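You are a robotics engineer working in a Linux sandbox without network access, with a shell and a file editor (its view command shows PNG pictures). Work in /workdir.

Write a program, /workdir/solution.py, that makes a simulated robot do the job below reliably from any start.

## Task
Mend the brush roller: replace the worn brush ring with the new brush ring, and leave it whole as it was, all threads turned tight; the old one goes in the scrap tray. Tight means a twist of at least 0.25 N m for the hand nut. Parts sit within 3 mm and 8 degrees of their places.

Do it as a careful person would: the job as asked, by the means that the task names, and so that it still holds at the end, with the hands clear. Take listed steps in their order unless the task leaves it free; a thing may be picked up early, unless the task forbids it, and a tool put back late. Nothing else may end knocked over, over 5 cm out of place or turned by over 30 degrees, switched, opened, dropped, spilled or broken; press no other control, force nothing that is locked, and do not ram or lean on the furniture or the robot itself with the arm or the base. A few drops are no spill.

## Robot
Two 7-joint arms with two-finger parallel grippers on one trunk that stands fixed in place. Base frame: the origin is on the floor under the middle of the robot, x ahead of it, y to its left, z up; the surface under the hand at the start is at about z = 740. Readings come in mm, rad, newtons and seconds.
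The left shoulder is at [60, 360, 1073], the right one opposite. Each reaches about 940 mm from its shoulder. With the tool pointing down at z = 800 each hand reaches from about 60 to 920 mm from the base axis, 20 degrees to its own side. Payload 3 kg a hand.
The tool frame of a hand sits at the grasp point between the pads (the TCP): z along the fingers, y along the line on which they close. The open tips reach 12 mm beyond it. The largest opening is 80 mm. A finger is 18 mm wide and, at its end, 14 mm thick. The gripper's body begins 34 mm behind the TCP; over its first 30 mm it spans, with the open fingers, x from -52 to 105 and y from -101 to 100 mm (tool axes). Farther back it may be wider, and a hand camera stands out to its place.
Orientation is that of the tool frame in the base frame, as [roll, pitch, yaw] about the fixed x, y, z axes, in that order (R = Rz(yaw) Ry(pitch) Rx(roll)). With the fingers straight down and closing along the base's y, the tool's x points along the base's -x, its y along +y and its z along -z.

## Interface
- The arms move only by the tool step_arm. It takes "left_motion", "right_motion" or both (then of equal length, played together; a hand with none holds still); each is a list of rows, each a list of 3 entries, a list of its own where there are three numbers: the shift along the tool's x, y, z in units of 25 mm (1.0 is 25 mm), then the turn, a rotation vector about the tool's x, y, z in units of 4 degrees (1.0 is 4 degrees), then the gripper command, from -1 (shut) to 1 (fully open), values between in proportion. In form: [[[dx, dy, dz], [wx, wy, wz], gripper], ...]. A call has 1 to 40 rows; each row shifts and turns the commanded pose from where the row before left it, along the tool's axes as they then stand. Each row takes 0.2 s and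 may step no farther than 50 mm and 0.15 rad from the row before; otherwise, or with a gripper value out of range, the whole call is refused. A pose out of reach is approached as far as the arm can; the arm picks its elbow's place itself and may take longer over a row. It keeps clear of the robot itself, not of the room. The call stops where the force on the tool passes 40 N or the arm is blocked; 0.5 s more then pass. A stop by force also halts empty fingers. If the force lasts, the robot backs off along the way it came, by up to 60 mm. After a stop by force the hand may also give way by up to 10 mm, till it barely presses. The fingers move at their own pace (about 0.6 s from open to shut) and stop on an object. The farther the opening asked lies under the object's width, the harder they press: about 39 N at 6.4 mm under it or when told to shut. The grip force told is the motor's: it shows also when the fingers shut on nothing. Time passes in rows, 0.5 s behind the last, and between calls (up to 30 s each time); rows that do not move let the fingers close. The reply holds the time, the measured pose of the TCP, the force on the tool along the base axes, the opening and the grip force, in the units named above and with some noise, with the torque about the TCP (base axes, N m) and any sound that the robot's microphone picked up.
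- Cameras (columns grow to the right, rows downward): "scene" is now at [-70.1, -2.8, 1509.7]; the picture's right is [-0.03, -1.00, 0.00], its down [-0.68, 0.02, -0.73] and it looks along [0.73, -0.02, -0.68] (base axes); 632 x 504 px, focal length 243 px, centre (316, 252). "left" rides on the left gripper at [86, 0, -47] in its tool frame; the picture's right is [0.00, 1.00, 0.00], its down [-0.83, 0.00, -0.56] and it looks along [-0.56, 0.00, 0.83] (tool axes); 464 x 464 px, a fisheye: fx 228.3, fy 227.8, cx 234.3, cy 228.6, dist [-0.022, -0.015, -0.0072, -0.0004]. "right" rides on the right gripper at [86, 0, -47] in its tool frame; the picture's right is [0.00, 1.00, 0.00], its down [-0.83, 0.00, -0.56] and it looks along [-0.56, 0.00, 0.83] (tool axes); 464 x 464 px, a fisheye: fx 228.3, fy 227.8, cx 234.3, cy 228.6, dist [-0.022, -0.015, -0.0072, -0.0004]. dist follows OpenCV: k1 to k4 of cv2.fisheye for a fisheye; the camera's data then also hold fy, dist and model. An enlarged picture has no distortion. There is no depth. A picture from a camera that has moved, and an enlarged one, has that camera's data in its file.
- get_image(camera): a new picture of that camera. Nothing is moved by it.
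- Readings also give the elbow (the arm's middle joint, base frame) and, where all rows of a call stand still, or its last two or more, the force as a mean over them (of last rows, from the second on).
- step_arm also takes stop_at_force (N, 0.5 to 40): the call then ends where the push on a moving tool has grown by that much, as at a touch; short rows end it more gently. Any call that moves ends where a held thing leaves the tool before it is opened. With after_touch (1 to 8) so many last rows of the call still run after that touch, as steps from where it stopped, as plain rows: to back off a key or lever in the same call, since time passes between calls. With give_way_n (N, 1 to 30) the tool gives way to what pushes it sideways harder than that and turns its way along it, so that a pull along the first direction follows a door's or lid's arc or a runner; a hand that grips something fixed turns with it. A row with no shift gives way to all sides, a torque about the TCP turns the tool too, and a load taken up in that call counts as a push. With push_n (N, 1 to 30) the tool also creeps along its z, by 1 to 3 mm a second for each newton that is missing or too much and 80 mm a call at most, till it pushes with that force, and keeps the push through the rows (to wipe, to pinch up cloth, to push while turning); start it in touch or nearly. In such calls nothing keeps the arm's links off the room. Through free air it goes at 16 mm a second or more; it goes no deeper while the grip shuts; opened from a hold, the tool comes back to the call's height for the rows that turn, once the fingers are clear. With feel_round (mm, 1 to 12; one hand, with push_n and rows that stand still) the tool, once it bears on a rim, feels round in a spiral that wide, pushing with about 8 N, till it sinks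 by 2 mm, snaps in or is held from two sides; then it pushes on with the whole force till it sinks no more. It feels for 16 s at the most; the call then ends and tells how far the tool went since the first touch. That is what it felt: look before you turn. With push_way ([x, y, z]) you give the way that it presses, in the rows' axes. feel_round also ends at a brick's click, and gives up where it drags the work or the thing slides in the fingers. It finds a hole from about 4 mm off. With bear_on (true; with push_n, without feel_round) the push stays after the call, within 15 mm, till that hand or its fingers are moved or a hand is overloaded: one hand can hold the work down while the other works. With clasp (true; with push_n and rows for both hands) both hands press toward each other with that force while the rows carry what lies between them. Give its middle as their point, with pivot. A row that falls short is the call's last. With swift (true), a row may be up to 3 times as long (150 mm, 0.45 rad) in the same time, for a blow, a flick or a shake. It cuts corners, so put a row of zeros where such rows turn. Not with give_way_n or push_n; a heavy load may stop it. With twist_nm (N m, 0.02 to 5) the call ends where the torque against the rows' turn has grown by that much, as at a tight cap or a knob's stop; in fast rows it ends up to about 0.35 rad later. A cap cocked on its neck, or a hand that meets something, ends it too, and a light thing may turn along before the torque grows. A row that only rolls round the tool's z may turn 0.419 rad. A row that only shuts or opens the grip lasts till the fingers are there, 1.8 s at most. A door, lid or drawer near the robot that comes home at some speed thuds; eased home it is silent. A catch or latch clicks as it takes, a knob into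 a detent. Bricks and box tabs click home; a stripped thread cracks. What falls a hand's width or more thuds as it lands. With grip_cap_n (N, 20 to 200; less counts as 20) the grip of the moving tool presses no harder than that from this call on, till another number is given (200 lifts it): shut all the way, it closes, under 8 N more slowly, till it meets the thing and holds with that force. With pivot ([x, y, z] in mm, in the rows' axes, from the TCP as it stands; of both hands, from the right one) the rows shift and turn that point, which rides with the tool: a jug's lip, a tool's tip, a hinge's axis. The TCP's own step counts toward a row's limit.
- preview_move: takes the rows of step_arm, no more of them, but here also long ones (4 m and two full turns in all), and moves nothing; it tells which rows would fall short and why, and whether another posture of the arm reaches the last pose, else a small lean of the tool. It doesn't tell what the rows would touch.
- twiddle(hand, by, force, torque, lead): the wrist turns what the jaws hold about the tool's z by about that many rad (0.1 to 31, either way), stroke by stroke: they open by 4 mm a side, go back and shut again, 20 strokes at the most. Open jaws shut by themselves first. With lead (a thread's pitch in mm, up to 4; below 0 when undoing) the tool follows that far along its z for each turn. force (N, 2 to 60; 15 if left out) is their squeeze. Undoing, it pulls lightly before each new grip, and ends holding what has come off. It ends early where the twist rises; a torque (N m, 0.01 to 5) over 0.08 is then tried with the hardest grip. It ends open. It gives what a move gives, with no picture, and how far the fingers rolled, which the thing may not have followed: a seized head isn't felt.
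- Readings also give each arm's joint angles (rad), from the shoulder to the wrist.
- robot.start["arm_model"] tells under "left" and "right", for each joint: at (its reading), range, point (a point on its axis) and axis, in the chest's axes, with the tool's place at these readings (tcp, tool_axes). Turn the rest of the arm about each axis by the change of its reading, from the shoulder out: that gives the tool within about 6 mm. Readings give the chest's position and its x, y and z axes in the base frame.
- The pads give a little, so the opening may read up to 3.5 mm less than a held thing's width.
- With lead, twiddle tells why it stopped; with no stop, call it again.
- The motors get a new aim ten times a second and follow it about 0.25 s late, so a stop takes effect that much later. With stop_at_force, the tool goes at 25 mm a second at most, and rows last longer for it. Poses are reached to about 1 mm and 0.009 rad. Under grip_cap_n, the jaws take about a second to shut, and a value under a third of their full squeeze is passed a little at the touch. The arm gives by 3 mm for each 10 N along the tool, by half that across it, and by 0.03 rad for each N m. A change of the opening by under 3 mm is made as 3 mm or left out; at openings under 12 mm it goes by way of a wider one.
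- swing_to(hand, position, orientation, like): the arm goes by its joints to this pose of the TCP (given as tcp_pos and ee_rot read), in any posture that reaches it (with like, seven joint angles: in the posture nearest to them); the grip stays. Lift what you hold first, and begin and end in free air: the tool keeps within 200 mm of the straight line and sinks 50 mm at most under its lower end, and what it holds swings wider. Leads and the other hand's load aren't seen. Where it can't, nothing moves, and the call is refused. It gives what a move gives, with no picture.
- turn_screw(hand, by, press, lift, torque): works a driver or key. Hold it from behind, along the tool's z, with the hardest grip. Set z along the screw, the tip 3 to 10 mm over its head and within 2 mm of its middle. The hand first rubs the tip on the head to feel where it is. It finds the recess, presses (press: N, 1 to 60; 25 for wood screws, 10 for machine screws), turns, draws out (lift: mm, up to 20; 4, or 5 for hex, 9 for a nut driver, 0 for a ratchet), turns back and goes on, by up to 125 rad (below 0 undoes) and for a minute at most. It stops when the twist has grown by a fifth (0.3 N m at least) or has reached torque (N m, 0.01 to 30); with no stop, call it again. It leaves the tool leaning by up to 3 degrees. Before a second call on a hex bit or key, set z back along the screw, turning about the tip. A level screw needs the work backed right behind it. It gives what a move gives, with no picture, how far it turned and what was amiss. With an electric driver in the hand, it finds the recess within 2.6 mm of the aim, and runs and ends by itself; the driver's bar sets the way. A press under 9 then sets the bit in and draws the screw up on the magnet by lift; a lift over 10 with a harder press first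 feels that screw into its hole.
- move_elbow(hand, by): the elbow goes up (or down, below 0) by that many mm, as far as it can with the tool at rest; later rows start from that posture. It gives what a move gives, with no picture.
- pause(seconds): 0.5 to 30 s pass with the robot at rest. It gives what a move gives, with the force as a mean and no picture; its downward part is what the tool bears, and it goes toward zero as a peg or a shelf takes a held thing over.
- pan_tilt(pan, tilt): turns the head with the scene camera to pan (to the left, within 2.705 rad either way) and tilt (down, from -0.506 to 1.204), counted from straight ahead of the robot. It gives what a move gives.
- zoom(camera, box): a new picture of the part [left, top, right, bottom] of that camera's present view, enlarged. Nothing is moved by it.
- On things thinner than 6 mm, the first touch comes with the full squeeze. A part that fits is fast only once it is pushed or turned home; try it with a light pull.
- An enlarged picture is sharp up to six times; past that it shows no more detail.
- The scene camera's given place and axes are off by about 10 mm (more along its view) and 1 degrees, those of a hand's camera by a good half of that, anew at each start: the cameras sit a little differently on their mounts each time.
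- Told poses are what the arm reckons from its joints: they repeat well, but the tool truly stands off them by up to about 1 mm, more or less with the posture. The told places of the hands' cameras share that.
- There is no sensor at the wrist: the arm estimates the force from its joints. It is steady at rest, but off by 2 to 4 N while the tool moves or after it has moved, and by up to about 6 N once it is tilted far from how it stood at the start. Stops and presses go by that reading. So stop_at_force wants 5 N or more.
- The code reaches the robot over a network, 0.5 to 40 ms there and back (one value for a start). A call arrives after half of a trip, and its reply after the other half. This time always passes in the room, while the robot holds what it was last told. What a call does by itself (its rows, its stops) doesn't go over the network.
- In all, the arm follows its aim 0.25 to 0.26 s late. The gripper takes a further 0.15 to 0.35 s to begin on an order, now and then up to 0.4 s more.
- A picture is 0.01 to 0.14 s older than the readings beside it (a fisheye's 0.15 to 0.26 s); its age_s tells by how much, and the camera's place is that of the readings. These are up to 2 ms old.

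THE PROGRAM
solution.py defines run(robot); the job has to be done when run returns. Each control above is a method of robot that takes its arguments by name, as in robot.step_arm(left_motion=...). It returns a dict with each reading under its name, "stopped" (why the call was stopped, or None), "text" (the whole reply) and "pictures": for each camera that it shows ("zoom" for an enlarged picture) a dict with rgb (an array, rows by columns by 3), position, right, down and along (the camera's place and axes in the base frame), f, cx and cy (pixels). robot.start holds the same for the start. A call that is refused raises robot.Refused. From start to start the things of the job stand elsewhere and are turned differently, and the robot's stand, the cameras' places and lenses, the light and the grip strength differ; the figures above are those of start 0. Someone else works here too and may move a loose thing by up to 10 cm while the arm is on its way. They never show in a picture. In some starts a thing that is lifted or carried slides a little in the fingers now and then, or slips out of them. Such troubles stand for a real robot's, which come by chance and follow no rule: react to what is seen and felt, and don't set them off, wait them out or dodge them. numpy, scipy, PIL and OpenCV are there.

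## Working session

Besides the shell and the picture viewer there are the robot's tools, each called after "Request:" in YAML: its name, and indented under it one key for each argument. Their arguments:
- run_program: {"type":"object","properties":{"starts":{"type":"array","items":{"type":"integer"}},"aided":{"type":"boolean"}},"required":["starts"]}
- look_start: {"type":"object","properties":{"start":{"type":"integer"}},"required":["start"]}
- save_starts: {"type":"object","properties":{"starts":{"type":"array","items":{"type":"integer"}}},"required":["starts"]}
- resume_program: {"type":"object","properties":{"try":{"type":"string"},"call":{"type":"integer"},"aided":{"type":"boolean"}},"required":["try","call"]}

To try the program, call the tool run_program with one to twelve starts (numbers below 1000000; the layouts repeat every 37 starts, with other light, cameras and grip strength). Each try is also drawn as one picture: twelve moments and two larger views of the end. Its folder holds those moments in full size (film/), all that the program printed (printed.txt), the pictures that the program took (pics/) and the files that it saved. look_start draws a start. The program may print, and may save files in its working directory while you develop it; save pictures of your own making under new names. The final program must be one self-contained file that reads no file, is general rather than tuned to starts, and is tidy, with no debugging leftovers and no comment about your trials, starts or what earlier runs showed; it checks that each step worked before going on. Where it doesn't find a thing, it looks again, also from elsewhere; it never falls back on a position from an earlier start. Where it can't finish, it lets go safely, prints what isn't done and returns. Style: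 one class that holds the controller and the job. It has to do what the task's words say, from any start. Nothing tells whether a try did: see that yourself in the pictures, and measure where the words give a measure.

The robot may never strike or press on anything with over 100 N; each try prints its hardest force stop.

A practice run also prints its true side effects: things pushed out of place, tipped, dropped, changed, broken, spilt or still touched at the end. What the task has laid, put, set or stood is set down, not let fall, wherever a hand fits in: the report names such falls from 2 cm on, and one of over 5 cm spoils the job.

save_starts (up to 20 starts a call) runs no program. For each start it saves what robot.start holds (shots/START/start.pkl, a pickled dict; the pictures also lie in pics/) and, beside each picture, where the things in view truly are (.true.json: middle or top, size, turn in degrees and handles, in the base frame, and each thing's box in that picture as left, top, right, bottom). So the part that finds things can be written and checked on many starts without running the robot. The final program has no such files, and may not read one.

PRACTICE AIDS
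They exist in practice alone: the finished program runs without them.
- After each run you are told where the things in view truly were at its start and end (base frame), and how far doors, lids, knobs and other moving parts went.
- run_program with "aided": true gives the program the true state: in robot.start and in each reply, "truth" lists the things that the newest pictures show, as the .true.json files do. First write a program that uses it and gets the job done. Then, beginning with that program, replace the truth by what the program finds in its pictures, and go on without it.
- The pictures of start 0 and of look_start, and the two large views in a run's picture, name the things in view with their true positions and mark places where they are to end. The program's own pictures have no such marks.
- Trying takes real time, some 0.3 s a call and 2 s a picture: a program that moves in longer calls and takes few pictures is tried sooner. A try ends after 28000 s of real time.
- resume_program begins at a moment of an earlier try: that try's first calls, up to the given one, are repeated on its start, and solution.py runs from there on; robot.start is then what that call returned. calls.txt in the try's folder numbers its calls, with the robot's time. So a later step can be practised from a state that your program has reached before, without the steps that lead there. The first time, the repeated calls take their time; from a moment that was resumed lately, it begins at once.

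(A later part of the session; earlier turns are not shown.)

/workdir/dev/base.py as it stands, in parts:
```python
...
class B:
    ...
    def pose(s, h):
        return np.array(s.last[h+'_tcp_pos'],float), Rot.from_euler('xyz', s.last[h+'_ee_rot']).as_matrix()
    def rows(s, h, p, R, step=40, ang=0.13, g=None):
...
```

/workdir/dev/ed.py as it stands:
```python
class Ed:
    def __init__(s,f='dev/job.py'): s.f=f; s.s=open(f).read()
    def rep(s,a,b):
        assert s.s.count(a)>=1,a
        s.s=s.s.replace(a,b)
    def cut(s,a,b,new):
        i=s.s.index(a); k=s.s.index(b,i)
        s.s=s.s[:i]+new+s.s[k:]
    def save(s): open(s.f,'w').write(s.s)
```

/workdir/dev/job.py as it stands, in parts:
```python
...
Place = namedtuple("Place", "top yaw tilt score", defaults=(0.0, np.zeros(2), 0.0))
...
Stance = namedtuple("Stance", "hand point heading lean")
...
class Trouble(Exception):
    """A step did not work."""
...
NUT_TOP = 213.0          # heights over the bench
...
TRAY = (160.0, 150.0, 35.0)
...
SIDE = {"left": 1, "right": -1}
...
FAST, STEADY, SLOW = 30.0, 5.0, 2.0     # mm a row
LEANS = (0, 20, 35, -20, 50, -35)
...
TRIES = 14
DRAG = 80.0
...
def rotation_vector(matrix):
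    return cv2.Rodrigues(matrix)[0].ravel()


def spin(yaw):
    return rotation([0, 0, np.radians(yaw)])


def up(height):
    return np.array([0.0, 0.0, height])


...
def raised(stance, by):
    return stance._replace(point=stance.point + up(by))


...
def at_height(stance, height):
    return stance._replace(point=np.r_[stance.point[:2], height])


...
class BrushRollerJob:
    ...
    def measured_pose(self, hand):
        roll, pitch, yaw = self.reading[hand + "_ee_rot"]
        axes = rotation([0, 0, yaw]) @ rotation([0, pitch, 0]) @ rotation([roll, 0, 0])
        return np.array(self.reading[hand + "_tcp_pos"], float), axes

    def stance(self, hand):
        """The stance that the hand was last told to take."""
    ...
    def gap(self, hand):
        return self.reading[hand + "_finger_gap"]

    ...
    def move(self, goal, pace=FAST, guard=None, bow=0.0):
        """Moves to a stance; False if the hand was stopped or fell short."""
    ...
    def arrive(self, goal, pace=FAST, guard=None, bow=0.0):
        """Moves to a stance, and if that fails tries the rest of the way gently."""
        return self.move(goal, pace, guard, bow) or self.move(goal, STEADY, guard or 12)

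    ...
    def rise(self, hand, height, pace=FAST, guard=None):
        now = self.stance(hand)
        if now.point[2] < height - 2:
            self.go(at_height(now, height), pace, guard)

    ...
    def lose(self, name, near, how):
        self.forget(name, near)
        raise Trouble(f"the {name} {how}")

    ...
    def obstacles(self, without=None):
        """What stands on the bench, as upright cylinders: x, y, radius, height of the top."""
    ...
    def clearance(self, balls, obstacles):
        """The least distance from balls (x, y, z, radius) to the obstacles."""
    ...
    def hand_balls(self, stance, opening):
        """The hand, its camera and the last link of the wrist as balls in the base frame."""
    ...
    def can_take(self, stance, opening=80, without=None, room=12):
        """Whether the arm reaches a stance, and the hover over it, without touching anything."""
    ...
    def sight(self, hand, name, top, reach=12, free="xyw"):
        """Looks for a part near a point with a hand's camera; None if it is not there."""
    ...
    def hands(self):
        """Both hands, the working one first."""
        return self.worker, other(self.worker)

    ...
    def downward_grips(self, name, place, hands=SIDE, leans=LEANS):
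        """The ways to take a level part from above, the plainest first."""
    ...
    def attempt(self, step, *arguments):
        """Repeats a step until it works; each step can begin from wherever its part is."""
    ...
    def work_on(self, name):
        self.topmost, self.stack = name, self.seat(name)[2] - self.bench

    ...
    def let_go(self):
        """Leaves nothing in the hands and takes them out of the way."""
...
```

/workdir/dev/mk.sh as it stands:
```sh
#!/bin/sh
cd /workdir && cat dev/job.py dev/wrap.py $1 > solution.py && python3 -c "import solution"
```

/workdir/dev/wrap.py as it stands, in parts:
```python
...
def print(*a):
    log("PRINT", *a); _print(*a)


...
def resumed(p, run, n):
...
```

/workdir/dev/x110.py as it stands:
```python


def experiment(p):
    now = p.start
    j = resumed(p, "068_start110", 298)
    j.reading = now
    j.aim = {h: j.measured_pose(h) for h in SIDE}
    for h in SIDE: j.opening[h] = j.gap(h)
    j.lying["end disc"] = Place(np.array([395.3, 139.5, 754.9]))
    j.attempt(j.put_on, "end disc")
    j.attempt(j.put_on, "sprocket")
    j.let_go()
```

Request:
resume_program:
  try: "runs/068_start110"
  call: 358
  aided: true

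```text
start 110: the program ran to its end; ended at 945 s after 31 calls; force stops 0; side effects: none; picture: runs/070_start110/film.png
truly, at the start (base frame, mm): brush ring middle [597.0, -10.0, 790.0], turned -90.0 degrees; brush ring middle [648.0, 233.0, 756.0], turned 156.0 degrees; brush ring middle [597.0, -10.0, 878.0], turned -90.0 degrees; end disc middle [597.0, -10.0, 902.0], turned -90.0 degrees; sprocket middle [597.0, -10.0, 920.0], turned -90.0 degrees; hand nut middle [597.0, -10.0, 941.0], turned -90.0 degrees; worn brush ring middle [597.0, -10.0, 834.0], turned -90.0 degrees; scrap tray top [693.0, -286.0, 744.0], turned -119.0 degrees; electric cross screwdriver middle [716.0, 560.0, 899.0], turned -90.0 degrees; soft finger middle [616.0, 458.0, 797.0], turned -90.0 degrees
truly, at the end (base frame, mm): brush ring middle [597.0, -10.0, 790.0], turned -90.0 degrees; brush ring middle [597.0, -10.0, 834.0], turned 151.0 degrees; brush ring middle [597.0, -10.0, 878.0], turned -88.0 degrees; end disc middle [398.0, 139.0, 748.0], turned -90.0 degrees; sprocket middle [397.0, -81.0, 750.0], turned -90.0 degrees; hand nut middle [397.0, 0.0, 751.0], turned 75.0 degrees; worn brush ring middle [693.0, -285.0, 760.0], turned -90.0 degrees; scrap tray top [693.0, -286.0, 744.0], turned -119.0 degrees; air elbow middle [521.0, 530.0, 764.0], turned -90.0 degrees; air elbow middle [521.0, 482.0, 764.0], turned -90.0 degrees; electric cross screwdriver middle [716.0, 560.0, 899.0], turned -90.0 degrees; soft finger middle [616.0, 516.0, 797.0], turned -90.0 degrees; soft finger middle [616.0, 574.0, 797.0], turned -90.0 degrees; cover screw middle [527.0, 580.0, 758.0], turned -90.0 degrees; soft finger middle [616.0, 458.0, 797.0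], turned -90.0 degrees; cover screw middle [527.0, 620.0, 758.0], turned -90.0 degrees
trying again: the right hand could not get to [ 596.   -9. 1001.]
n.py", line 243, in play
    self.reading = self.robot.step_arm(**{hand + "_motion": rows}, **options)
                   ~~~~~~~~~~~~~~~~~~~^^^^^^^^^^^^^^^^^^^^^^^^^^^^^^^^^^^^^^^
  File "solution.py", line 1529, in call
    r = f(**kw); s.n += 1
           ~~~~~~~~~~~~^^
Refused: row 1 steps farther than a row can; nothing moved

END 328 calls, clock 944.8 cpu 1
```

```bash
cd /workdir && cut -c1-330 runs/070_start110/log.txt | head -60; tail -8 runs/070_start110/calls.txt
```

```text
STATE 298 put_on ('end disc',)
[298 t=0] put_on end disc
[298 t=0] inspect end disc right 90.0 50
[299 t=885] sight right end disc [395.3 139.5 754.9]
      -> [395.4 139.7 754.9] yaw 0.0 tilt [0. 0.] score 0.83 ERR [-1.6  1.7 -1.1] yawerr 0.0 truetilt 0 cpu 0.1 share 1.00
[300 t=885] grasp end disc right 90.0 50
      gap [63.2, 37.7]
[306 t=894] slide_on end disc
[306 t=894] line_up end disc
   SHORT Stance(hand='right', point=array([ 596.3,   -8.9, 1000.9]), heading=90.0, lean=50) (30.0, None, 0.9) {} at [ 453.1 -107.7 1001.1] 89.2 49.8 joints [-0.99, 0.963, 1.564, 2.126, 2.826, -0.576, -0.997] ['clock: 902.4', 'left_tcp_pos: [399.4, 520.0, 1141.2]']
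   SHORT Stance(hand='right', point=array([ 596.3,   -8.9, 1000.9]), heading=90.0, lean=50) (5.0, 12) {} at [ 453.  -107.7 1001.1] 89.2 49.8 joints [-0.99, 0.963, 1.564, 2.126, 2.826, -0.576, -0.997] ['clock: 903.2', 'left_tcp_pos: [399.4, 519.9, 1141.2]']
   SHORT Stance(hand='right', point=array([ 596.3,   -8.9, 1000.9]), heading=90.0, lean=50) (30.0, None, 0.9) {} at [ 451.2 -113.  1001.3] 88.7 49.8 joints [-1.009, 0.963, 1.571, 2.138, 2.829, -0.578, -0.993] ['clock: 904.1', 'left_tcp_pos: [399.5, 519.8, 1141.2]']
   SHORT Stance(hand='right', point=array([ 596.3,   -8.9, 1000.9]), heading=90.0, lean=50) (5.0, 12) {} at [ 461.2 -105.1 1000.5] 88.2 49.8 joints [-0.967, 0.963, 1.548, 2.1, 2.822, -0.576, -0.979] ['clock: 905.4', 'left_tcp_pos: [399.4, 519.8, 1141.2]']
      line_up TROUBLE the right hand could not get to [ 596.   -9. 1001.]
      slide_on TROUBLE the right hand could not get to [ 596.   -9. 1001.]
      put_on TROUBLE the right hand could not get to [ 596.   -9. 1001.]
PRINT trying again: the right hand could not get to [ 596.   -9. 1001.]
[312 t=905] park right
[312 t=905] set_down [396.2 140.  754.9] right 90.0 50.0
   SHORT Stance(hand='right', point=array([ 396.2,  140. , 1000.9]), heading=90.0, lean=50.0) (30.0, None, 0.9) {} at [425.2 -36.  999.6] 88.1 50.1 joints [-0.845, 0.956, 1.637, 2.182, 2.576, -0.464, -0.583] ['clock: 910.2', 'left_tcp_pos: [399.4, 520.0, 1141.2]']
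   [318 t=925] step_arm stopped: stopped in row 8 (right hand): the force on the tool changed by as much as was asked; the commanded pose now lies on the row's line, as far along as the tool got
[320 t=928] inspect end disc right 90.0 50.0
[322 t=930] sight right end disc [396.2 140.  754.9]
      -> [396.6 140.4 754.9] yaw 0.0 tilt [0. 0.] score 0.84 ERR [-1.4  1.4 -1.1] yawerr 0.0 truetilt 0 cpu 0.2 share 1.00
   SHORT Stance(hand='right', point=array([ 400. , -520. , 1138.9]), heading=180.0, lean=0.0) (30.0, None, 0.3) {} at [ 396.1   44.3 1015. ] 98.6 45.3 joints [-0.492, 0.81, 1.45, 1.948, 2.861, -0.567, -0.836] ['clock: 934.6', 'left_tcp_pos: [399.5, 519.6, 1141.3]']
   SHORT Stance(hand='right', point=array([ 400. , -520. , 1138.9]), heading=180.0, lean=0.0) (5.0, 12) {} at [ 248.3  -86.4 1006.9] 122.5 26.9 joints [-1.201, 0.63, 2.155, 2.546, 2.829, -0.572, -1.025] ['clock: 944.8', 'left_tcp_pos: [399.4, 519.8, 1141.2]']
PRINT n.py", line 243, in play
    self.reading = self.robot.step_arm(**{hand + "_motion": rows}, **options)
                   ~~~~~~~~~~~~~~~~~~~^^^^^^^^^^^^^^^^^^^^^^^^^^^^^^^^^^^^^^^
  File "solution.py", line 1529, in call
    r = f(**kw); s.n += 1
           ~~~~~~~~~~~~^^
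Refused: row 1 steps farther than a row can; nothing moved

PRINT END 328 calls, clock 944.8 cpu 1
381 929.4 s step_arm
382 930.4 s step_arm
383 930.4 s zoom
384 932.9 s step_arm
385 934.6 s step_arm
386 935.8 s step_arm
387 936.9 s step_arm
388 944.8 s step_arm
```

```bash
cd /workdir && python3 - <<'EOF'
import sys
sys.path.insert(0,'dev')
from ed import Ed
e=Ed()
e.rep('''            steps.append((axes.T @ (pose[0] - position), rotation_vector(axes.T @ pose[1])))
''','''            shift, turn = axes.T @ (pose[0] - position), rotation_vector(axes.T @ pose[1])
            parts = int(np.linalg.norm(turn) / ROW_TURN) + 1
            steps += [(shift, turn / parts)] + [(np.zeros(3), turn / parts)] * (parts - 1)
''')
e.rep('''FAST, STEADY, SLOW = 30.0, 5.0, 2.0     # mm a row
''','''FAST, STEADY, SLOW = 30.0, 5.0, 2.0     # mm a row
ROW_TURN = 0.14                         # rad a row at most
''')
e.rep('''            there = self.arrive(rest, bow=0.3)
''','''            there = self.move(rest, bow=0.3)
''')
e.rep('''            self.rise(hand, rest.point[2])
            with suppress(self.robot.Refused):''','''            self.move(at_height(self.stance(hand), rest.point[2]))
            with suppress(self.robot.Refused):''')
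e.save()
EOF
sh dev/mk.sh dev/x110.py
```

```text
(no output)
```

Request:
resume_program:
  try: "runs/068_start110"
  call: 358
  aided: true

```text
start 110: the program ran to its end; ended at 1021 s after 72 calls; force stops 0; side effects: none; picture: runs/071_start110/film.png
truly, at the start (base frame, mm): brush ring middle [597.0, -10.0, 790.0], turned -90.0 degrees; brush ring middle [648.0, 233.0, 756.0], turned 156.0 degrees; brush ring middle [597.0, -10.0, 878.0], turned -90.0 degrees; end disc middle [597.0, -10.0, 902.0], turned -90.0 degrees; sprocket middle [597.0, -10.0, 920.0], turned -90.0 degrees; hand nut middle [597.0, -10.0, 941.0], turned -90.0 degrees; worn brush ring middle [597.0, -10.0, 834.0], turned -90.0 degrees; scrap tray top [693.0, -286.0, 744.0], turned -119.0 degrees; electric cross screwdriver middle [716.0, 560.0, 899.0], turned -90.0 degrees; soft finger middle [616.0, 458.0, 797.0], turned -90.0 degrees
truly, at the end (base frame, mm): brush ring middle [597.0, -10.0, 790.0], turned -90.0 degrees; brush ring middle [597.0, -10.0, 834.0], turned 151.0 degrees; brush ring middle [597.0, -10.0, 878.0], turned -88.0 degrees; end disc middle [597.0, -11.0, 902.0], turned -90.0 degrees; sprocket middle [597.0, -10.0, 920.0], turned -89.0 degrees; hand nut middle [397.0, 0.0, 751.0], turned 75.0 degrees; worn brush ring middle [693.0, -285.0, 760.0], turned -90.0 degrees; scrap tray top [693.0, -286.0, 744.0], turned -119.0 degrees; air elbow middle [521.0, 530.0, 764.0], turned -90.0 degrees; air elbow middle [521.0, 482.0, 764.0], turned -90.0 degrees; electric cross screwdriver middle [716.0, 560.0, 899.0], turned -90.0 degrees; soft finger middle [616.0, 516.0, 797.0], turned -90.0 degrees; soft finger middle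 [616.0, 574.0, 797.0], turned -90.0 degrees; soft finger middle [616.0, 458.0, 797.0], turned -90.0 degrees; screw and elbow holder middle [527.0, 550.0, 748.0], turned -90.0 degrees; soft finger middle [616.0, 632.0, 797.0], turned -90.0 degrees
trying again: the right hand could not get to [ 596.   -9. 1001.]
END 370 calls, clock 1021.0 cpu 2
```

```bash
cd /workdir && cut -c1-300 runs/071_start110/log.txt | tail -n +22 | head -50
```

```text
[320 t=928] inspect end disc right 90.0 50.0
[322 t=930] sight right end disc [396.2 140.  754.9]
      -> [396.1 141.  754.9] yaw 0.0 tilt [0. 0.] score 0.83 ERR [-0.9  1.  -1.1] yawerr 0.0 truetilt 0 cpu 0.1 share 1.00
   SHORT Stance(hand='right', point=array([ 400. , -520. , 1138.9]), heading=180.0, lean=0.0) () {'bow': 0.3} at [ 396.    43.6 1014.8] 98.9 45.5 joints [-0.497, 0.819, 1.457, 1.948, 2.854, -0.571, -0.836] ['clock: 934.4', 'left_tcp_pos: [399.5, 519.6, 1141.3]']
   SHORT Stance(hand='right', point=array([ 396. ,   43.6, 1138.9]), heading=np.float64(98.86074910866657), lean=np.float64(45.494455933182074)) () {} at [ 396.3   43.6 1015.9] 98.8 45.5 joints [-0.497, 0.819, 1.459, 1.946, 2.854, -0.572, -0.834] ['clock: 935.1', 'left_tcp_pos: [399.5, 519.7, 1141.2
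   SWING right [-0.059, -0.611, -0.314, 2.436, -0.185, 1.299, -0.271] -> [-0.072, -0.609, -0.305, 2.438, -0.18, 1.295, -0.278] [399.7, -520.3, 1143.3] [400.0, -520.0, 1142.8978109898057]
[328 t=941] put_on end disc
[328 t=941] inspect end disc right 90.0 50
[330 t=949] sight right end disc [396.1 141.  754.9]
      -> [396.5 140.5 754.9] yaw 0.0 tilt [0. 0.] score 0.83 ERR [-0.5  0.5 -1.1] yawerr 0.0 truetilt 0 cpu 0.2 share 1.00
[331 t=949] grasp end disc right 90.0 50
      gap [63.2, 37.7]
[336 t=957] slide_on end disc
[336 t=957] line_up end disc
[338 t=963] sight right end disc [ 595.9   -9.6 1001.2] 10 xyzwt
      -> [ 595.3   -9.3 1001.7] yaw 0.0 tilt [-0.2 -0.9] score 0.63 ERR [-0.7  1.7 -1.3] yawerr 0.0 truetilt 0 cpu 0.2 share 1.00
   [343 t=973] step_arm stopped: stopped in row 8 (right hand): the force on the tool changed by as much as was asked; the commanded pose now lies on the row's line, as far along as the tool got
[344 t=974] find_on_shaft end disc
[346 t=977] sight right end disc [596.3  -8.9 908.9] 6 xyzw
      -> [596.1  -9.2 907.3] yaw 0.0 tilt [0. 0.] score 0.81 ERR [-0.9  1.8 -2.7] yawerr 0.0 truetilt 0 cpu 0.2 share 1.00
      truth: [('end disc', [597.0, -11.0, 902.0], 0)]
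STATE 347 put_on ('sprocket',)
[347 t=977] put_on sprocket
[347 t=977] inspect sprocket right 89.13580099515244 50
[349 t=982] sight right sprocket [396.3 -80.2 758.9]
      -> [396.  -80.2 758.9] yaw 0.2 tilt [0. 0.] score 0.91 ERR [-1.   0.8 -1.1] yawerr 0.2 truetilt 0 cpu 0.2 share 1.00
[350 t=982] grasp sprocket right 89.0771496679478 50
      gap [63.2, 37.0]
[356 t=992] slide_on sprocket
[356 t=992] line_up sprocket
[358 t=998] sight right sprocket [ 596.3   -8.9 1000.6] 10 xyzwt
      -> [ 596.4   -9.7 1001.2] yaw 1.0 tilt [-0.1 -0.2] score 0.75 ERR [-0.6  1.3 -0.8] yawerr 0.0 truetilt 0 cpu 0.2 share 1.00
   [363 t=1007] step_arm stopped: stopped in row 8 (right hand): the force on the tool changed by as much as was asked; the commanded pose now lies on the row's line, as far along as the tool got
[364 t=1008] find_on_shaft sprocket
[366 t=1011] sight right sprocket [596.3  -8.9 928.9] 6 xyzw
      -> [596.3  -8.7 929.3] yaw 1.3 tilt [0. 0.] score 0.96 ERR [-0.7  1.3 -0.7] yawerr 0.3 truetilt 0 cpu 0.2 share 1.00
      truth: [('sprocket', [597.0, -10.0, 920.0], 0)]
PRINT END 370 calls, clock 1021.0 cpu 2
```

```bash
cd /workdir && cat > dev/x108.py <<'EOF'


def experiment(p):
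    now = p.start
    j = resumed(p, "068_start108", 24)
    j.reading = now
    j.aim = {h: j.measured_pose(h) for h in SIDE}
    for h in SIDE: j.opening[h] = j.gap(h)
    j.nut_axis = j.shaft.top[:2]
    j.work_on("hand nut")
    j.lying["upturned hand nut"] = Place(np.array([852.8, -26.4, 762.6]), -17.1)
    j.attempt(j.take_off, "hand nut")
    j.let_go()
EOF
sh dev/mk.sh dev/x108.py
```

```text
(no output)
```

Request:
resume_program:
  try: "runs/068_start108"
  call: 53
  aided: true

```text
start 108: the program ran to its end; ended at 437 s after 24 calls; force stops 4, the hardest at 40 N; side effects: end disc is still touched; picture: runs/072_start108/film.png
truly, at the start (base frame, mm): brush ring middle [797.0, 90.0, 790.0], turned -90.0 degrees; brush ring middle [848.0, 214.0, 756.0], turned -1.0 degrees; brush ring middle [797.0, 90.0, 878.0], turned -90.0 degrees; end disc middle [797.0, 90.0, 902.0], turned -90.0 degrees; sprocket middle [797.0, 90.0, 920.0], turned -90.0 degrees; hand nut middle [797.0, 90.0, 941.0], turned -90.0 degrees; worn brush ring middle [797.0, 90.0, 834.0], turned -90.0 degrees; scrap tray top [808.0, -114.0, 744.0], turned -117.0 degrees
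truly, at the end (base frame, mm): brush ring middle [797.0, 90.0, 790.0], turned -90.0 degrees; spacer middle [797.0, 90.0, 812.0], turned -90.0 degrees; brush ring middle [848.0, 214.0, 756.0], turned -1.0 degrees; spacer middle [797.0, 90.0, 856.0], turned -90.0 degrees; brush ring middle [797.0, 91.0, 878.0], turned -90.0 degrees; end disc middle [796.0, 91.0, 902.0], turned -89.0 degrees; sprocket middle [797.0, 91.0, 920.0], turned -90.0 degrees; hand nut middle [852.0, -19.0, 751.0], turned -107.0 degrees; worn brush ring middle [797.0, 90.0, 834.0], turned -90.0 degrees; scrap tray top [807.0, -119.0, 744.0], turned -116.0 degrees; scrap tray middle [807.0, -119.0, 757.0], turned -116.0 degrees; leaflet middle [1131.0, 32.0, 873.0], turned -89.0 degrees
trying again: the right hand could not get to [853. -26. 831.]
trying again: the right hand could not get to [853. -26. 831.]
trying again: the right hand could not get to [853. -26. 831.]
d could not get to {goal.point.round()}")
          ~~~~~~~^^^^^^^^^^^^^^^^^^^^^^^^^^^^^^^^^^^^^^^^^^^^^^^^^^^^^^^^^^^^^^^
  File "solution.py", line 1641, in _count
    if _seen[text] > (1 if "nut is not seen in its place" in text else 9 if "slipped" in text else 3): raise KeyboardInterrupt(text)
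                                                                                                       ^^^^^^^^^^^^^^^^^^^^^^^^^^^^^
KeyboardInterrupt: the right hand could not get to [853. -26. 831.]

END 48 calls, clock 437.1 cpu 31
```

```bash
cd /workdir && cut -c1-240 runs/072_start108/log.txt | head -90
```

```text
STATE 24 take_off ('hand nut',)
[24 t=0] turn_over upturned hand nut hand nut
[24 t=0] pick_up upturned hand nut
[24 t=0] drag_clear upturned hand nut
   [27 t=340] step_arm stopped: stopped in row 9 (right hand): the force on the tool passed its limit at 40 N (the readings are from after the stop); the commanded pose is now the measured one
   [28 t=341] step_arm stopped: stopped in row 2 (right hand): the force on the tool changed by as much as was asked; the commanded pose now lies on the row's line, as far along as the tool got
      drag_clear TROUBLE the right hand could not get to [853. -26. 831.]
      pick_up TROUBLE the right hand could not get to [853. -26. 831.]
      turn_over TROUBLE the right hand could not get to [853. -26. 831.]
PRINT trying again: the right hand could not get to [853. -26. 831.]
[30 t=352] turn_over upturned hand nut hand nut
[30 t=352] pick_up upturned hand nut
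[30 t=352] drag_clear upturned hand nut
   [33 t=372] step_arm stopped: stopped in row 9 (right hand): the force on the tool passed its limit at 40 N (the readings are from after the stop); the commanded pose is now the measured one
   [34 t=373] step_arm stopped: stopped in row 2 (right hand): the force on the tool changed by as much as was asked; the commanded pose now lies on the row's line, as far along as the tool got
      drag_clear TROUBLE the right hand could not get to [853. -26. 831.]
      pick_up TROUBLE the right hand could not get to [853. -26. 831.]
      turn_over TROUBLE the right hand could not get to [853. -26. 831.]
PRINT trying again: the right hand could not get to [853. -26. 831.]
[36 t=384] turn_over upturned hand nut hand nut
[36 t=384] pick_up upturned hand nut
[36 t=384] drag_clear upturned hand nut
   [39 t=403] step_arm stopped: stopped in row 9 (right hand): the force on the tool passed its limit at 40 N (the readings are from after the stop); the commanded pose is now the measured one
   [40 t=404] step_arm stopped: stopped in row 2 (right hand): the force on the tool changed by as much as was asked; the commanded pose now lies on the row's line, as far along as the tool got
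      drag_clear TROUBLE the right hand could not get to [853. -26. 831.]
      pick_up TROUBLE the right hand could not get to [853. -26. 831.]
      turn_over TROUBLE the right hand could not get to [853. -26. 831.]
PRINT trying again: the right hand could not get to [853. -26. 831.]
[43 t=416] turn_over upturned hand nut hand nut
[43 t=416] pick_up upturned hand nut
[43 t=416] drag_clear upturned hand nut
   SHORT Stance(hand='right', point=array([ 852.8,  -26.4, 1001.6]), heading=360, lean=35) (30.0, None, 0.0) {} at [853.  -28.9 998.4] 359.5 34.8 joints [0.251, 0.878, 0.272, 1.121, -0.703, 0.689, -2.321] ['clock: 432.8', 'left_tcp_pos: [39
   [47 t=436] step_arm stopped: stopped in row 9 (right hand): the force on the tool passed its limit at 40 N (the readings are from after the stop); the commanded pose is now the measured one
   [48 t=437] step_arm stopped: stopped in row 2 (right hand): the force on the tool changed by as much as was asked; the commanded pose now lies on the row's line, as far along as the tool got
PRINT d could not get to {goal.point.round()}")
          ~~~~~~~^^^^^^^^^^^^^^^^^^^^^^^^^^^^^^^^^^^^^^^^^^^^^^^^^^^^^^^^^^^^^^^
  File "solution.py", line 1641, in _count
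    if _seen[text] > (1 if "nut is not seen in its place" in text else 9 if "slipped" in text else 3): raise KeyboardInterrupt(text)
                                                                                                       ^^^^^^^^^^^^^^^^^^^^^^^^^^^^^
KeyboardInterrupt: the right hand could not get to [853. -26. 831.]

PRINT END 48 calls, clock 437.1 cpu 31
```

```bash
cd /workdir && python3 - <<'EOF'
src=open('dev/t_108.py').read().split("for hand in SIDE:\n  print")[0]
exec(src)
ob0=j.obstacles(name)
full=j.obstacles
def slim(without=None):
    o=full(without).copy(); o[o[:,2]==8,2]=-4; return o
j.obstacles=slim
ob=j.obstacles(name)
for angle in (135,150,165,60,45):
    way=DRAG*spin(angle)[:,0]
    for lean,hand,heading in product(LEANS,j.hands(),range(75,401,15)):
        ends=[Stance(hand, top+shift+up(8), -heading*SIDE[hand], lean) for shift in (0,way)]
        if all(j.can_take(e,0,name,2) for e in ends):
            print(angle,lean,hand,heading,[round(j.clearance(j.hand_balls(raised(e,z),0),ob)) for e in ends for z in (0,100)])
print("grips", list(j.downward_grips(name, j.lying[name])))
s=Stance('right',top+up(8),360,35)
for z in range(0,200,20):
    b=j.hand_balls(raised(s,z),0); print(z, round(j.clearance(b,ob)), end=' | ')
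EOF
```

```text
Place(top=array([ 817., -117.,  744.]), yaw=66, tilt=array([0., 0.]), score=1.1887925863265991) [797.  91. 950.] {'new ring': Place(top=array([841., 219., 772.]), yaw=0.0, tilt=array([0., 0.]), score=0.0)}
clutter near 20
[[ 168.  168.  168.  168.  168.  168.  168.  168.  168.  168.  168.  184.
   184.  184.  184.  184.  184.  184.  184.  184.]
 [-102.  -86.  -70.  -54.  -38.  -22.   -6.   10.   26.   42.   58.  -70.
   -54.  -38.  -22.   -6.   10.   26.   42.   58.]
 [ 255.  255.  255.  255.  255.  255.  255.  255.  255.  255.  255.  255.
   255.  255.  255.  255.  255.  255.  255.  255.]]
room -11.800429114482238
150 50 right 75 [5, 66, 3, 20]
150 -35 right 225 [7, 8, 9, 17]
150 -35 right 240 [9, 34, 10, 18]
grips [('right', 238.0, -35)]
0 0 | 20 0 | 40 0 | 60 0 | 80 0 | 100 0 | 120 0 | 140 4 | 160 11 | 180 24 | 
```

```bash
cd /workdir && python3 - <<'EOF'
import sys
sys.path.insert(0,'dev')
from ed import Ed
e=Ed()
e.rep('''        for room, choice in ((2, ways[:6]), (-10, ways)):
            for way, lean, hand, heading in product(choice, LEANS[:4], self.hands(), range(90, 391, 45)):
                start = Stance(hand, top + up(8), -heading * SIDE[hand], lean)
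                ends = start, start._replace(point=start.point + way)
                if all(self.can_take(end, 0, name, room) for end in ends):
                    yield ends
''','''        for way, lean, hand, heading in chain(product(ways[:6], LEANS[:4], self.hands(), range(90, 391, 45)),
                                              product(ways, LEANS, self.hands(), range(75, 391, 30))):
            ends = [Stance(hand, top + shift + up(8), -heading * SIDE[hand], lean) for shift in (0, way)]
            if all(self.can_take(end, 0, name, 2) for end in ends):
                yield ends
'''.replace('''        for way, lean, hand, heading in chain(product(ways[:6], LEANS[:4], self.hands(), range(90, 391, 45)),
                                              product(ways, LEANS, self.hands(), range(75, 391, 30))):
''','''        plain = product(ways[:6], LEANS[:4], self.hands(), range(90, 391, 45))
        others = product(ways, LEANS, self.hands(), range(75, 391, 30))
        for way, lean, hand, heading in chain(plain, others):
'''))
e.rep("from itertools import islice, product","from itertools import chain, islice, product")
e.rep('''                rows.append(np.r_[self.tray.top[:2] + offset, 8, self.bench + TRAY[2]])
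''','''                rows.append(np.r_[self.tray.top[:2] + offset, self.wall_room, self.bench + TRAY[2]])
''')
e.rep('''        self.stack = NUT_TOP
''','''        self.stack = NUT_TOP
        self.wall_room = WALL_ROOM
''')
e.rep('''TRAY_FLOOR = 4.0
''','''TRAY_FLOOR = 4.0
WALL_ROOM = 8.0          # kept from the tray's wall
''')
e.rep('''        if start is None:
            raise Trouble(f"the {name} is out of reach")
''','''        if start is None:
            self.wall_room = -4.0       # the light tray may be brushed to get at it
            raise Trouble(f"the {name} is out of reach")
''')
e.rep('''        for left in reversed(range(TRIES)):
            try:
''','''        self.wall_room = WALL_ROOM
        for left in reversed(range(TRIES)):
            try:
''')
e.save()
EOF
sh dev/mk.sh dev/x108.py
```

```text
(no output)
```

Request:
resume_program:
  try: "runs/068_start108"
  call: 53
  aided: true

```text
start 108: the program ran to its end; ended at 535 s after 65 calls; force stops 0; side effects: none; picture: runs/073_start108/film.png
truly, at the start (base frame, mm): brush ring middle [797.0, 90.0, 790.0], turned -90.0 degrees; brush ring middle [848.0, 214.0, 756.0], turned -1.0 degrees; brush ring middle [797.0, 90.0, 878.0], turned -90.0 degrees; end disc middle [797.0, 90.0, 902.0], turned -90.0 degrees; sprocket middle [797.0, 90.0, 920.0], turned -90.0 degrees; hand nut middle [797.0, 90.0, 941.0], turned -90.0 degrees; worn brush ring middle [797.0, 90.0, 834.0], turned -90.0 degrees; scrap tray top [808.0, -114.0, 744.0], turned -117.0 degrees
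truly, at the end (base frame, mm): 
trying again: the upturned hand nut is out of reach
trying again: the upturned hand nut is not where it lay
trying again: the upturned hand nut is not where it lay
trying again: the upturned hand nut is not where it lay
trying again: the upturned hand nut had to be drawn into the open
END 89 calls, clock 535.0 cpu 33
```

```bash
cd /workdir && cut -c1-240 runs/073_start108/log.txt | head -90
```

```text
STATE 24 take_off ('hand nut',)
[24 t=0] turn_over upturned hand nut hand nut
[24 t=0] pick_up upturned hand nut
[24 t=0] drag_clear upturned hand nut
      drag_clear TROUBLE the upturned hand nut is out of reach
      pick_up TROUBLE the upturned hand nut is out of reach
      turn_over TROUBLE the upturned hand nut is out of reach
PRINT trying again: the upturned hand nut is out of reach
[24 t=0] turn_over upturned hand nut hand nut
[24 t=0] pick_up upturned hand nut
[24 t=0] inspect upturned hand nut right 237.9 -35
[24 t=0] calibrate_on_bench right
[26 t=336] sight right upturned hand nut [852.8 -26.4 762.6]
      -> [848.3 -20.5 762.6] yaw -22.5 tilt [0. 0.] score 0.30 ERR [-3.7 -1.5  0.1] yawerr -5.5 truetilt 180 cpu 0.2 share 1.00
      inspect TROUBLE the upturned hand nut is not where it lay
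      pick_up TROUBLE the upturned hand nut is not where it lay
      turn_over TROUBLE the upturned hand nut is not where it lay
PRINT trying again: the upturned hand nut is not where it lay
[28 t=338] search hand nut [852.8 -26.4 762.6]
[30 t=346] candidates right hand nut [852.8 -26.4 762.6]
      -> [array([853.8, -26.4, 762.6]), array([852.8, -26.4, 751.1])] cpu 1.0
[31 t=346] examine hand nut [853.8 -26.4 762.6]
[32 t=348] sight right hand nut [853.8 -26.4 762.6] 30 xyzwt
      -> [857.3 -28.8 771. ] yaw -16.3 tilt [-4.  11.9] score 0.48 ERR [ 5.3 -9.8  8.5] yawerr 0.7 truetilt 180 cpu 0.2 share 0.26
[33 t=348] sight right upturned hand nut [853.8 -26.4 762.6] 30 xyzwt
      -> [852.8 -26.5 751.1] yaw -17.1 tilt [ 1.8 -0.6] score 0.85 ERR [  0.8  -7.5 -11.4] yawerr -0.1 truetilt 180 cpu 0.2 share 1.00
      -> True cpu 0.8
      truth: [('hand nut', [852.0, -19.0, 751.0], 180)]
      truth: [('hand nut', [852.0, -19.0, 751.0], 180)]
[34 t=348] turn_over upturned hand nut hand nut
[35 t=358] pick_up upturned hand nut
[35 t=358] inspect upturned hand nut right 237.94165813196815 -35
[35 t=358] calibrate_on_bench right
[37 t=368] sight right upturned hand nut [852.8 -26.5 762.6]
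      -> [847.9 -21.  762.6] yaw -20.9 tilt [0. 0.] score 0.32 ERR [-4.1 -2.   0.1] yawerr -3.9 truetilt 180 cpu 0.2 share 1.00
      inspect TROUBLE the upturned hand nut is not where it lay
      pick_up TROUBLE the upturned hand nut is not where it lay
      turn_over TROUBLE the upturned hand nut is not where it lay
PRINT trying again: the upturned hand nut is not where it lay
[39 t=370] search hand nut [852.8 -26.5 762.6]
[41 t=378] candidates right hand nut [852.8 -26.5 762.6]
      -> [array([853.8, -25.5, 762.6]), array([852.8, -26.5, 751.1])] cpu 1.0
[42 t=378] examine hand nut [853.8 -25.5 762.6]
[43 t=381] sight right hand nut [853.8 -25.5 762.6] 30 xyzwt
      -> [857.5 -28.5 772.2] yaw -15.6 tilt [-6.  13.7] score 0.49 ERR [ 5.5 -9.5  9.7] yawerr 1.4 truetilt 180 cpu 0.2 share 0.26
[44 t=381] sight right upturned hand nut [853.8 -25.5 762.6] 30 xyzwt
      -> [852.8 -26.1 750.9] yaw -17.1 tilt [ 1.9 -0.3] score 0.86 ERR [  0.8  -7.1 -11.6] yawerr -0.1 truetilt 180 cpu 0.2 share 1.00
      -> True cpu 0.8
      truth: [('hand nut', [852.0, -19.0, 751.0], 180)]
      truth: [('hand nut', [852.0, -19.0, 751.0], 180)]
[45 t=381] turn_over upturned hand nut hand nut
[46 t=390] pick_up upturned hand nut
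[46 t=390] inspect upturned hand nut right 237.86259226065172 -35
[46 t=390] calibrate_on_bench right
[48 t=400] sight right upturned hand nut [852.8 -26.1 762.6]
      -> [848.  -21.3 762.6] yaw -17.9 tilt [0. 0.] score 0.30 ERR [-4.  -2.3  0.1] yawerr -0.9 truetilt 180 cpu 0.1 share 1.00
      inspect TROUBLE the upturned hand nut is not where it lay
      pick_up TROUBLE the upturned hand nut is not where it lay
      turn_over TROUBLE the upturned hand nut is not where it lay
PRINT trying again: the upturned hand nut is not where it lay
[50 t=402] search hand nut [852.8 -26.1 762.6]
[52 t=410] candidates right hand nut [852.8 -26.1 762.6]
      -> [array([853.8, -26.1, 762.6]), array([854.8, -26.1, 751.1])] cpu 1.0
[53 t=410] examine hand nut [853.8 -26.1 762.6]
[54 t=412] sight right hand nut [853.8 -26.1 762.6] 30 xyzwt
      -> [857.2 -28.7 770.8] yaw -15.9 tilt [-4.3 12. ] score 0.48 ERR [ 5.2 -9.7  8.3] yawerr 1.1 truetilt 180 cpu 0.2 share 0.26
[55 t=412] sight right upturned hand nut [853.8 -26.1 762.6] 30 xyzwt
      -> [852.7 -26.4 751. ] yaw -17.1 tilt [ 1.9 -0.2] score 0.84 ERR [  0.7  -7.4 -11.5] yawerr -0.1 truetilt 180 cpu 0.2 share 1.00
      -> True cpu 0.8
      truth: [('hand nut', [852.0, -19.0, 751.0], 180)]
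      truth: [('hand nut', [852.0, -19.0, 751.0], 180)]
[56 t=412] turn_over upturned hand nut hand nut
[57 t=422] pick_up upturned hand nut
[57 t=422] drag_clear upturned hand nut
   [61 t=447] step_arm stopped: stopped in row 14 (right hand): the force on the tool changed by as much as was asked; the commanded pose now lies on the row's line, as far along as the tool got
   SHORT Stance(hand='right', point=array([785. ,   8.6, 830.6]), heading=np.float64(74.93048743928884), lean=np.float64(49.79006822351257)) (30.0, None, 0.0) {} at [782.   12.1 825.3] 75.0 49.7 joints [0.628, 1.049, -0.36, 1.26, 1.553, 0.8
[64 t=455] check_neighbours [852.7 -26.4 770.6]
[67 t=469] sight right new ring [840.9 218.6 771.6]
      -> None; true (array([848., 214., 772.]), -1.0, 0)
      drag_clear TROUBLE the upturned hand nut had to be drawn into the open
      pick_up TROUBLE the upturned hand nut had to be drawn into the open
      turn_over TROUBLE the upturned hand nut had to be drawn into the open
PRINT trying again: the upturned hand nut had to be drawn into the open
[69 t=471] search new ring [840.9 218.6 771.6]
[71 t=485] candidates left new ring [840.9 218.6 771.6]
      -> [array([847.9, 213.6, 771.6]), array([847.9, 214.6, 771.6]), array([846.9, 214.6, 755.6]), array([844.9, 154.6, 755.6]), array([906.9, 212.6, 755.6])] cpu 0.8
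[72 t=485] examine new ring [847.9 213.6 771.6]
[74 t=489] sight left new ring [847.9 213.6 771.6] 30 xyzwt
      -> [847.2 213.6 772.3] yaw 28.6 tilt [-0.3 -0.3] score 0.94 ERR [-0.8 -0.4  0.3] yawerr -0.4 truetilt 0 cpu 0.4 share 1.00
[75 t=489] sight left upturned new ring [847.9 213.6 771.6] 30 xyzwt
```

```bash
cd /workdir && python3 - <<'EOF'
import sys
sys.path.insert(0,'dev')
from ed import Ed
e=Ed()
e.rep('''        place = self.sight(hand, name, top) or self.sight(hand, name, top, 40)
        if place is None or place.score < 0.45:
            self.calibrated &= {self.worker}
            self.lose(name, top, "is not where it lay")
        self.lying[name] = place
        return place
''','''        free = "xyw" if hand in self.calibrated else "xyzw"
        place = self.sight(hand, name, top, 12, free) or self.sight(hand, name, top, 40, free)
        if place is None or place.score < 0.45:
            self.calibrated &= {self.worker}
            self.lose(name, top, "is not where it lay")
        self.lying[name] = place._replace(top=np.r_[place.top[:2], top[2]])
        return self.lying[name]
''')
e.save()
EOF
sh dev/mk.sh; awk 'length>106' dev/job.py
```

```text
(no output)
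```

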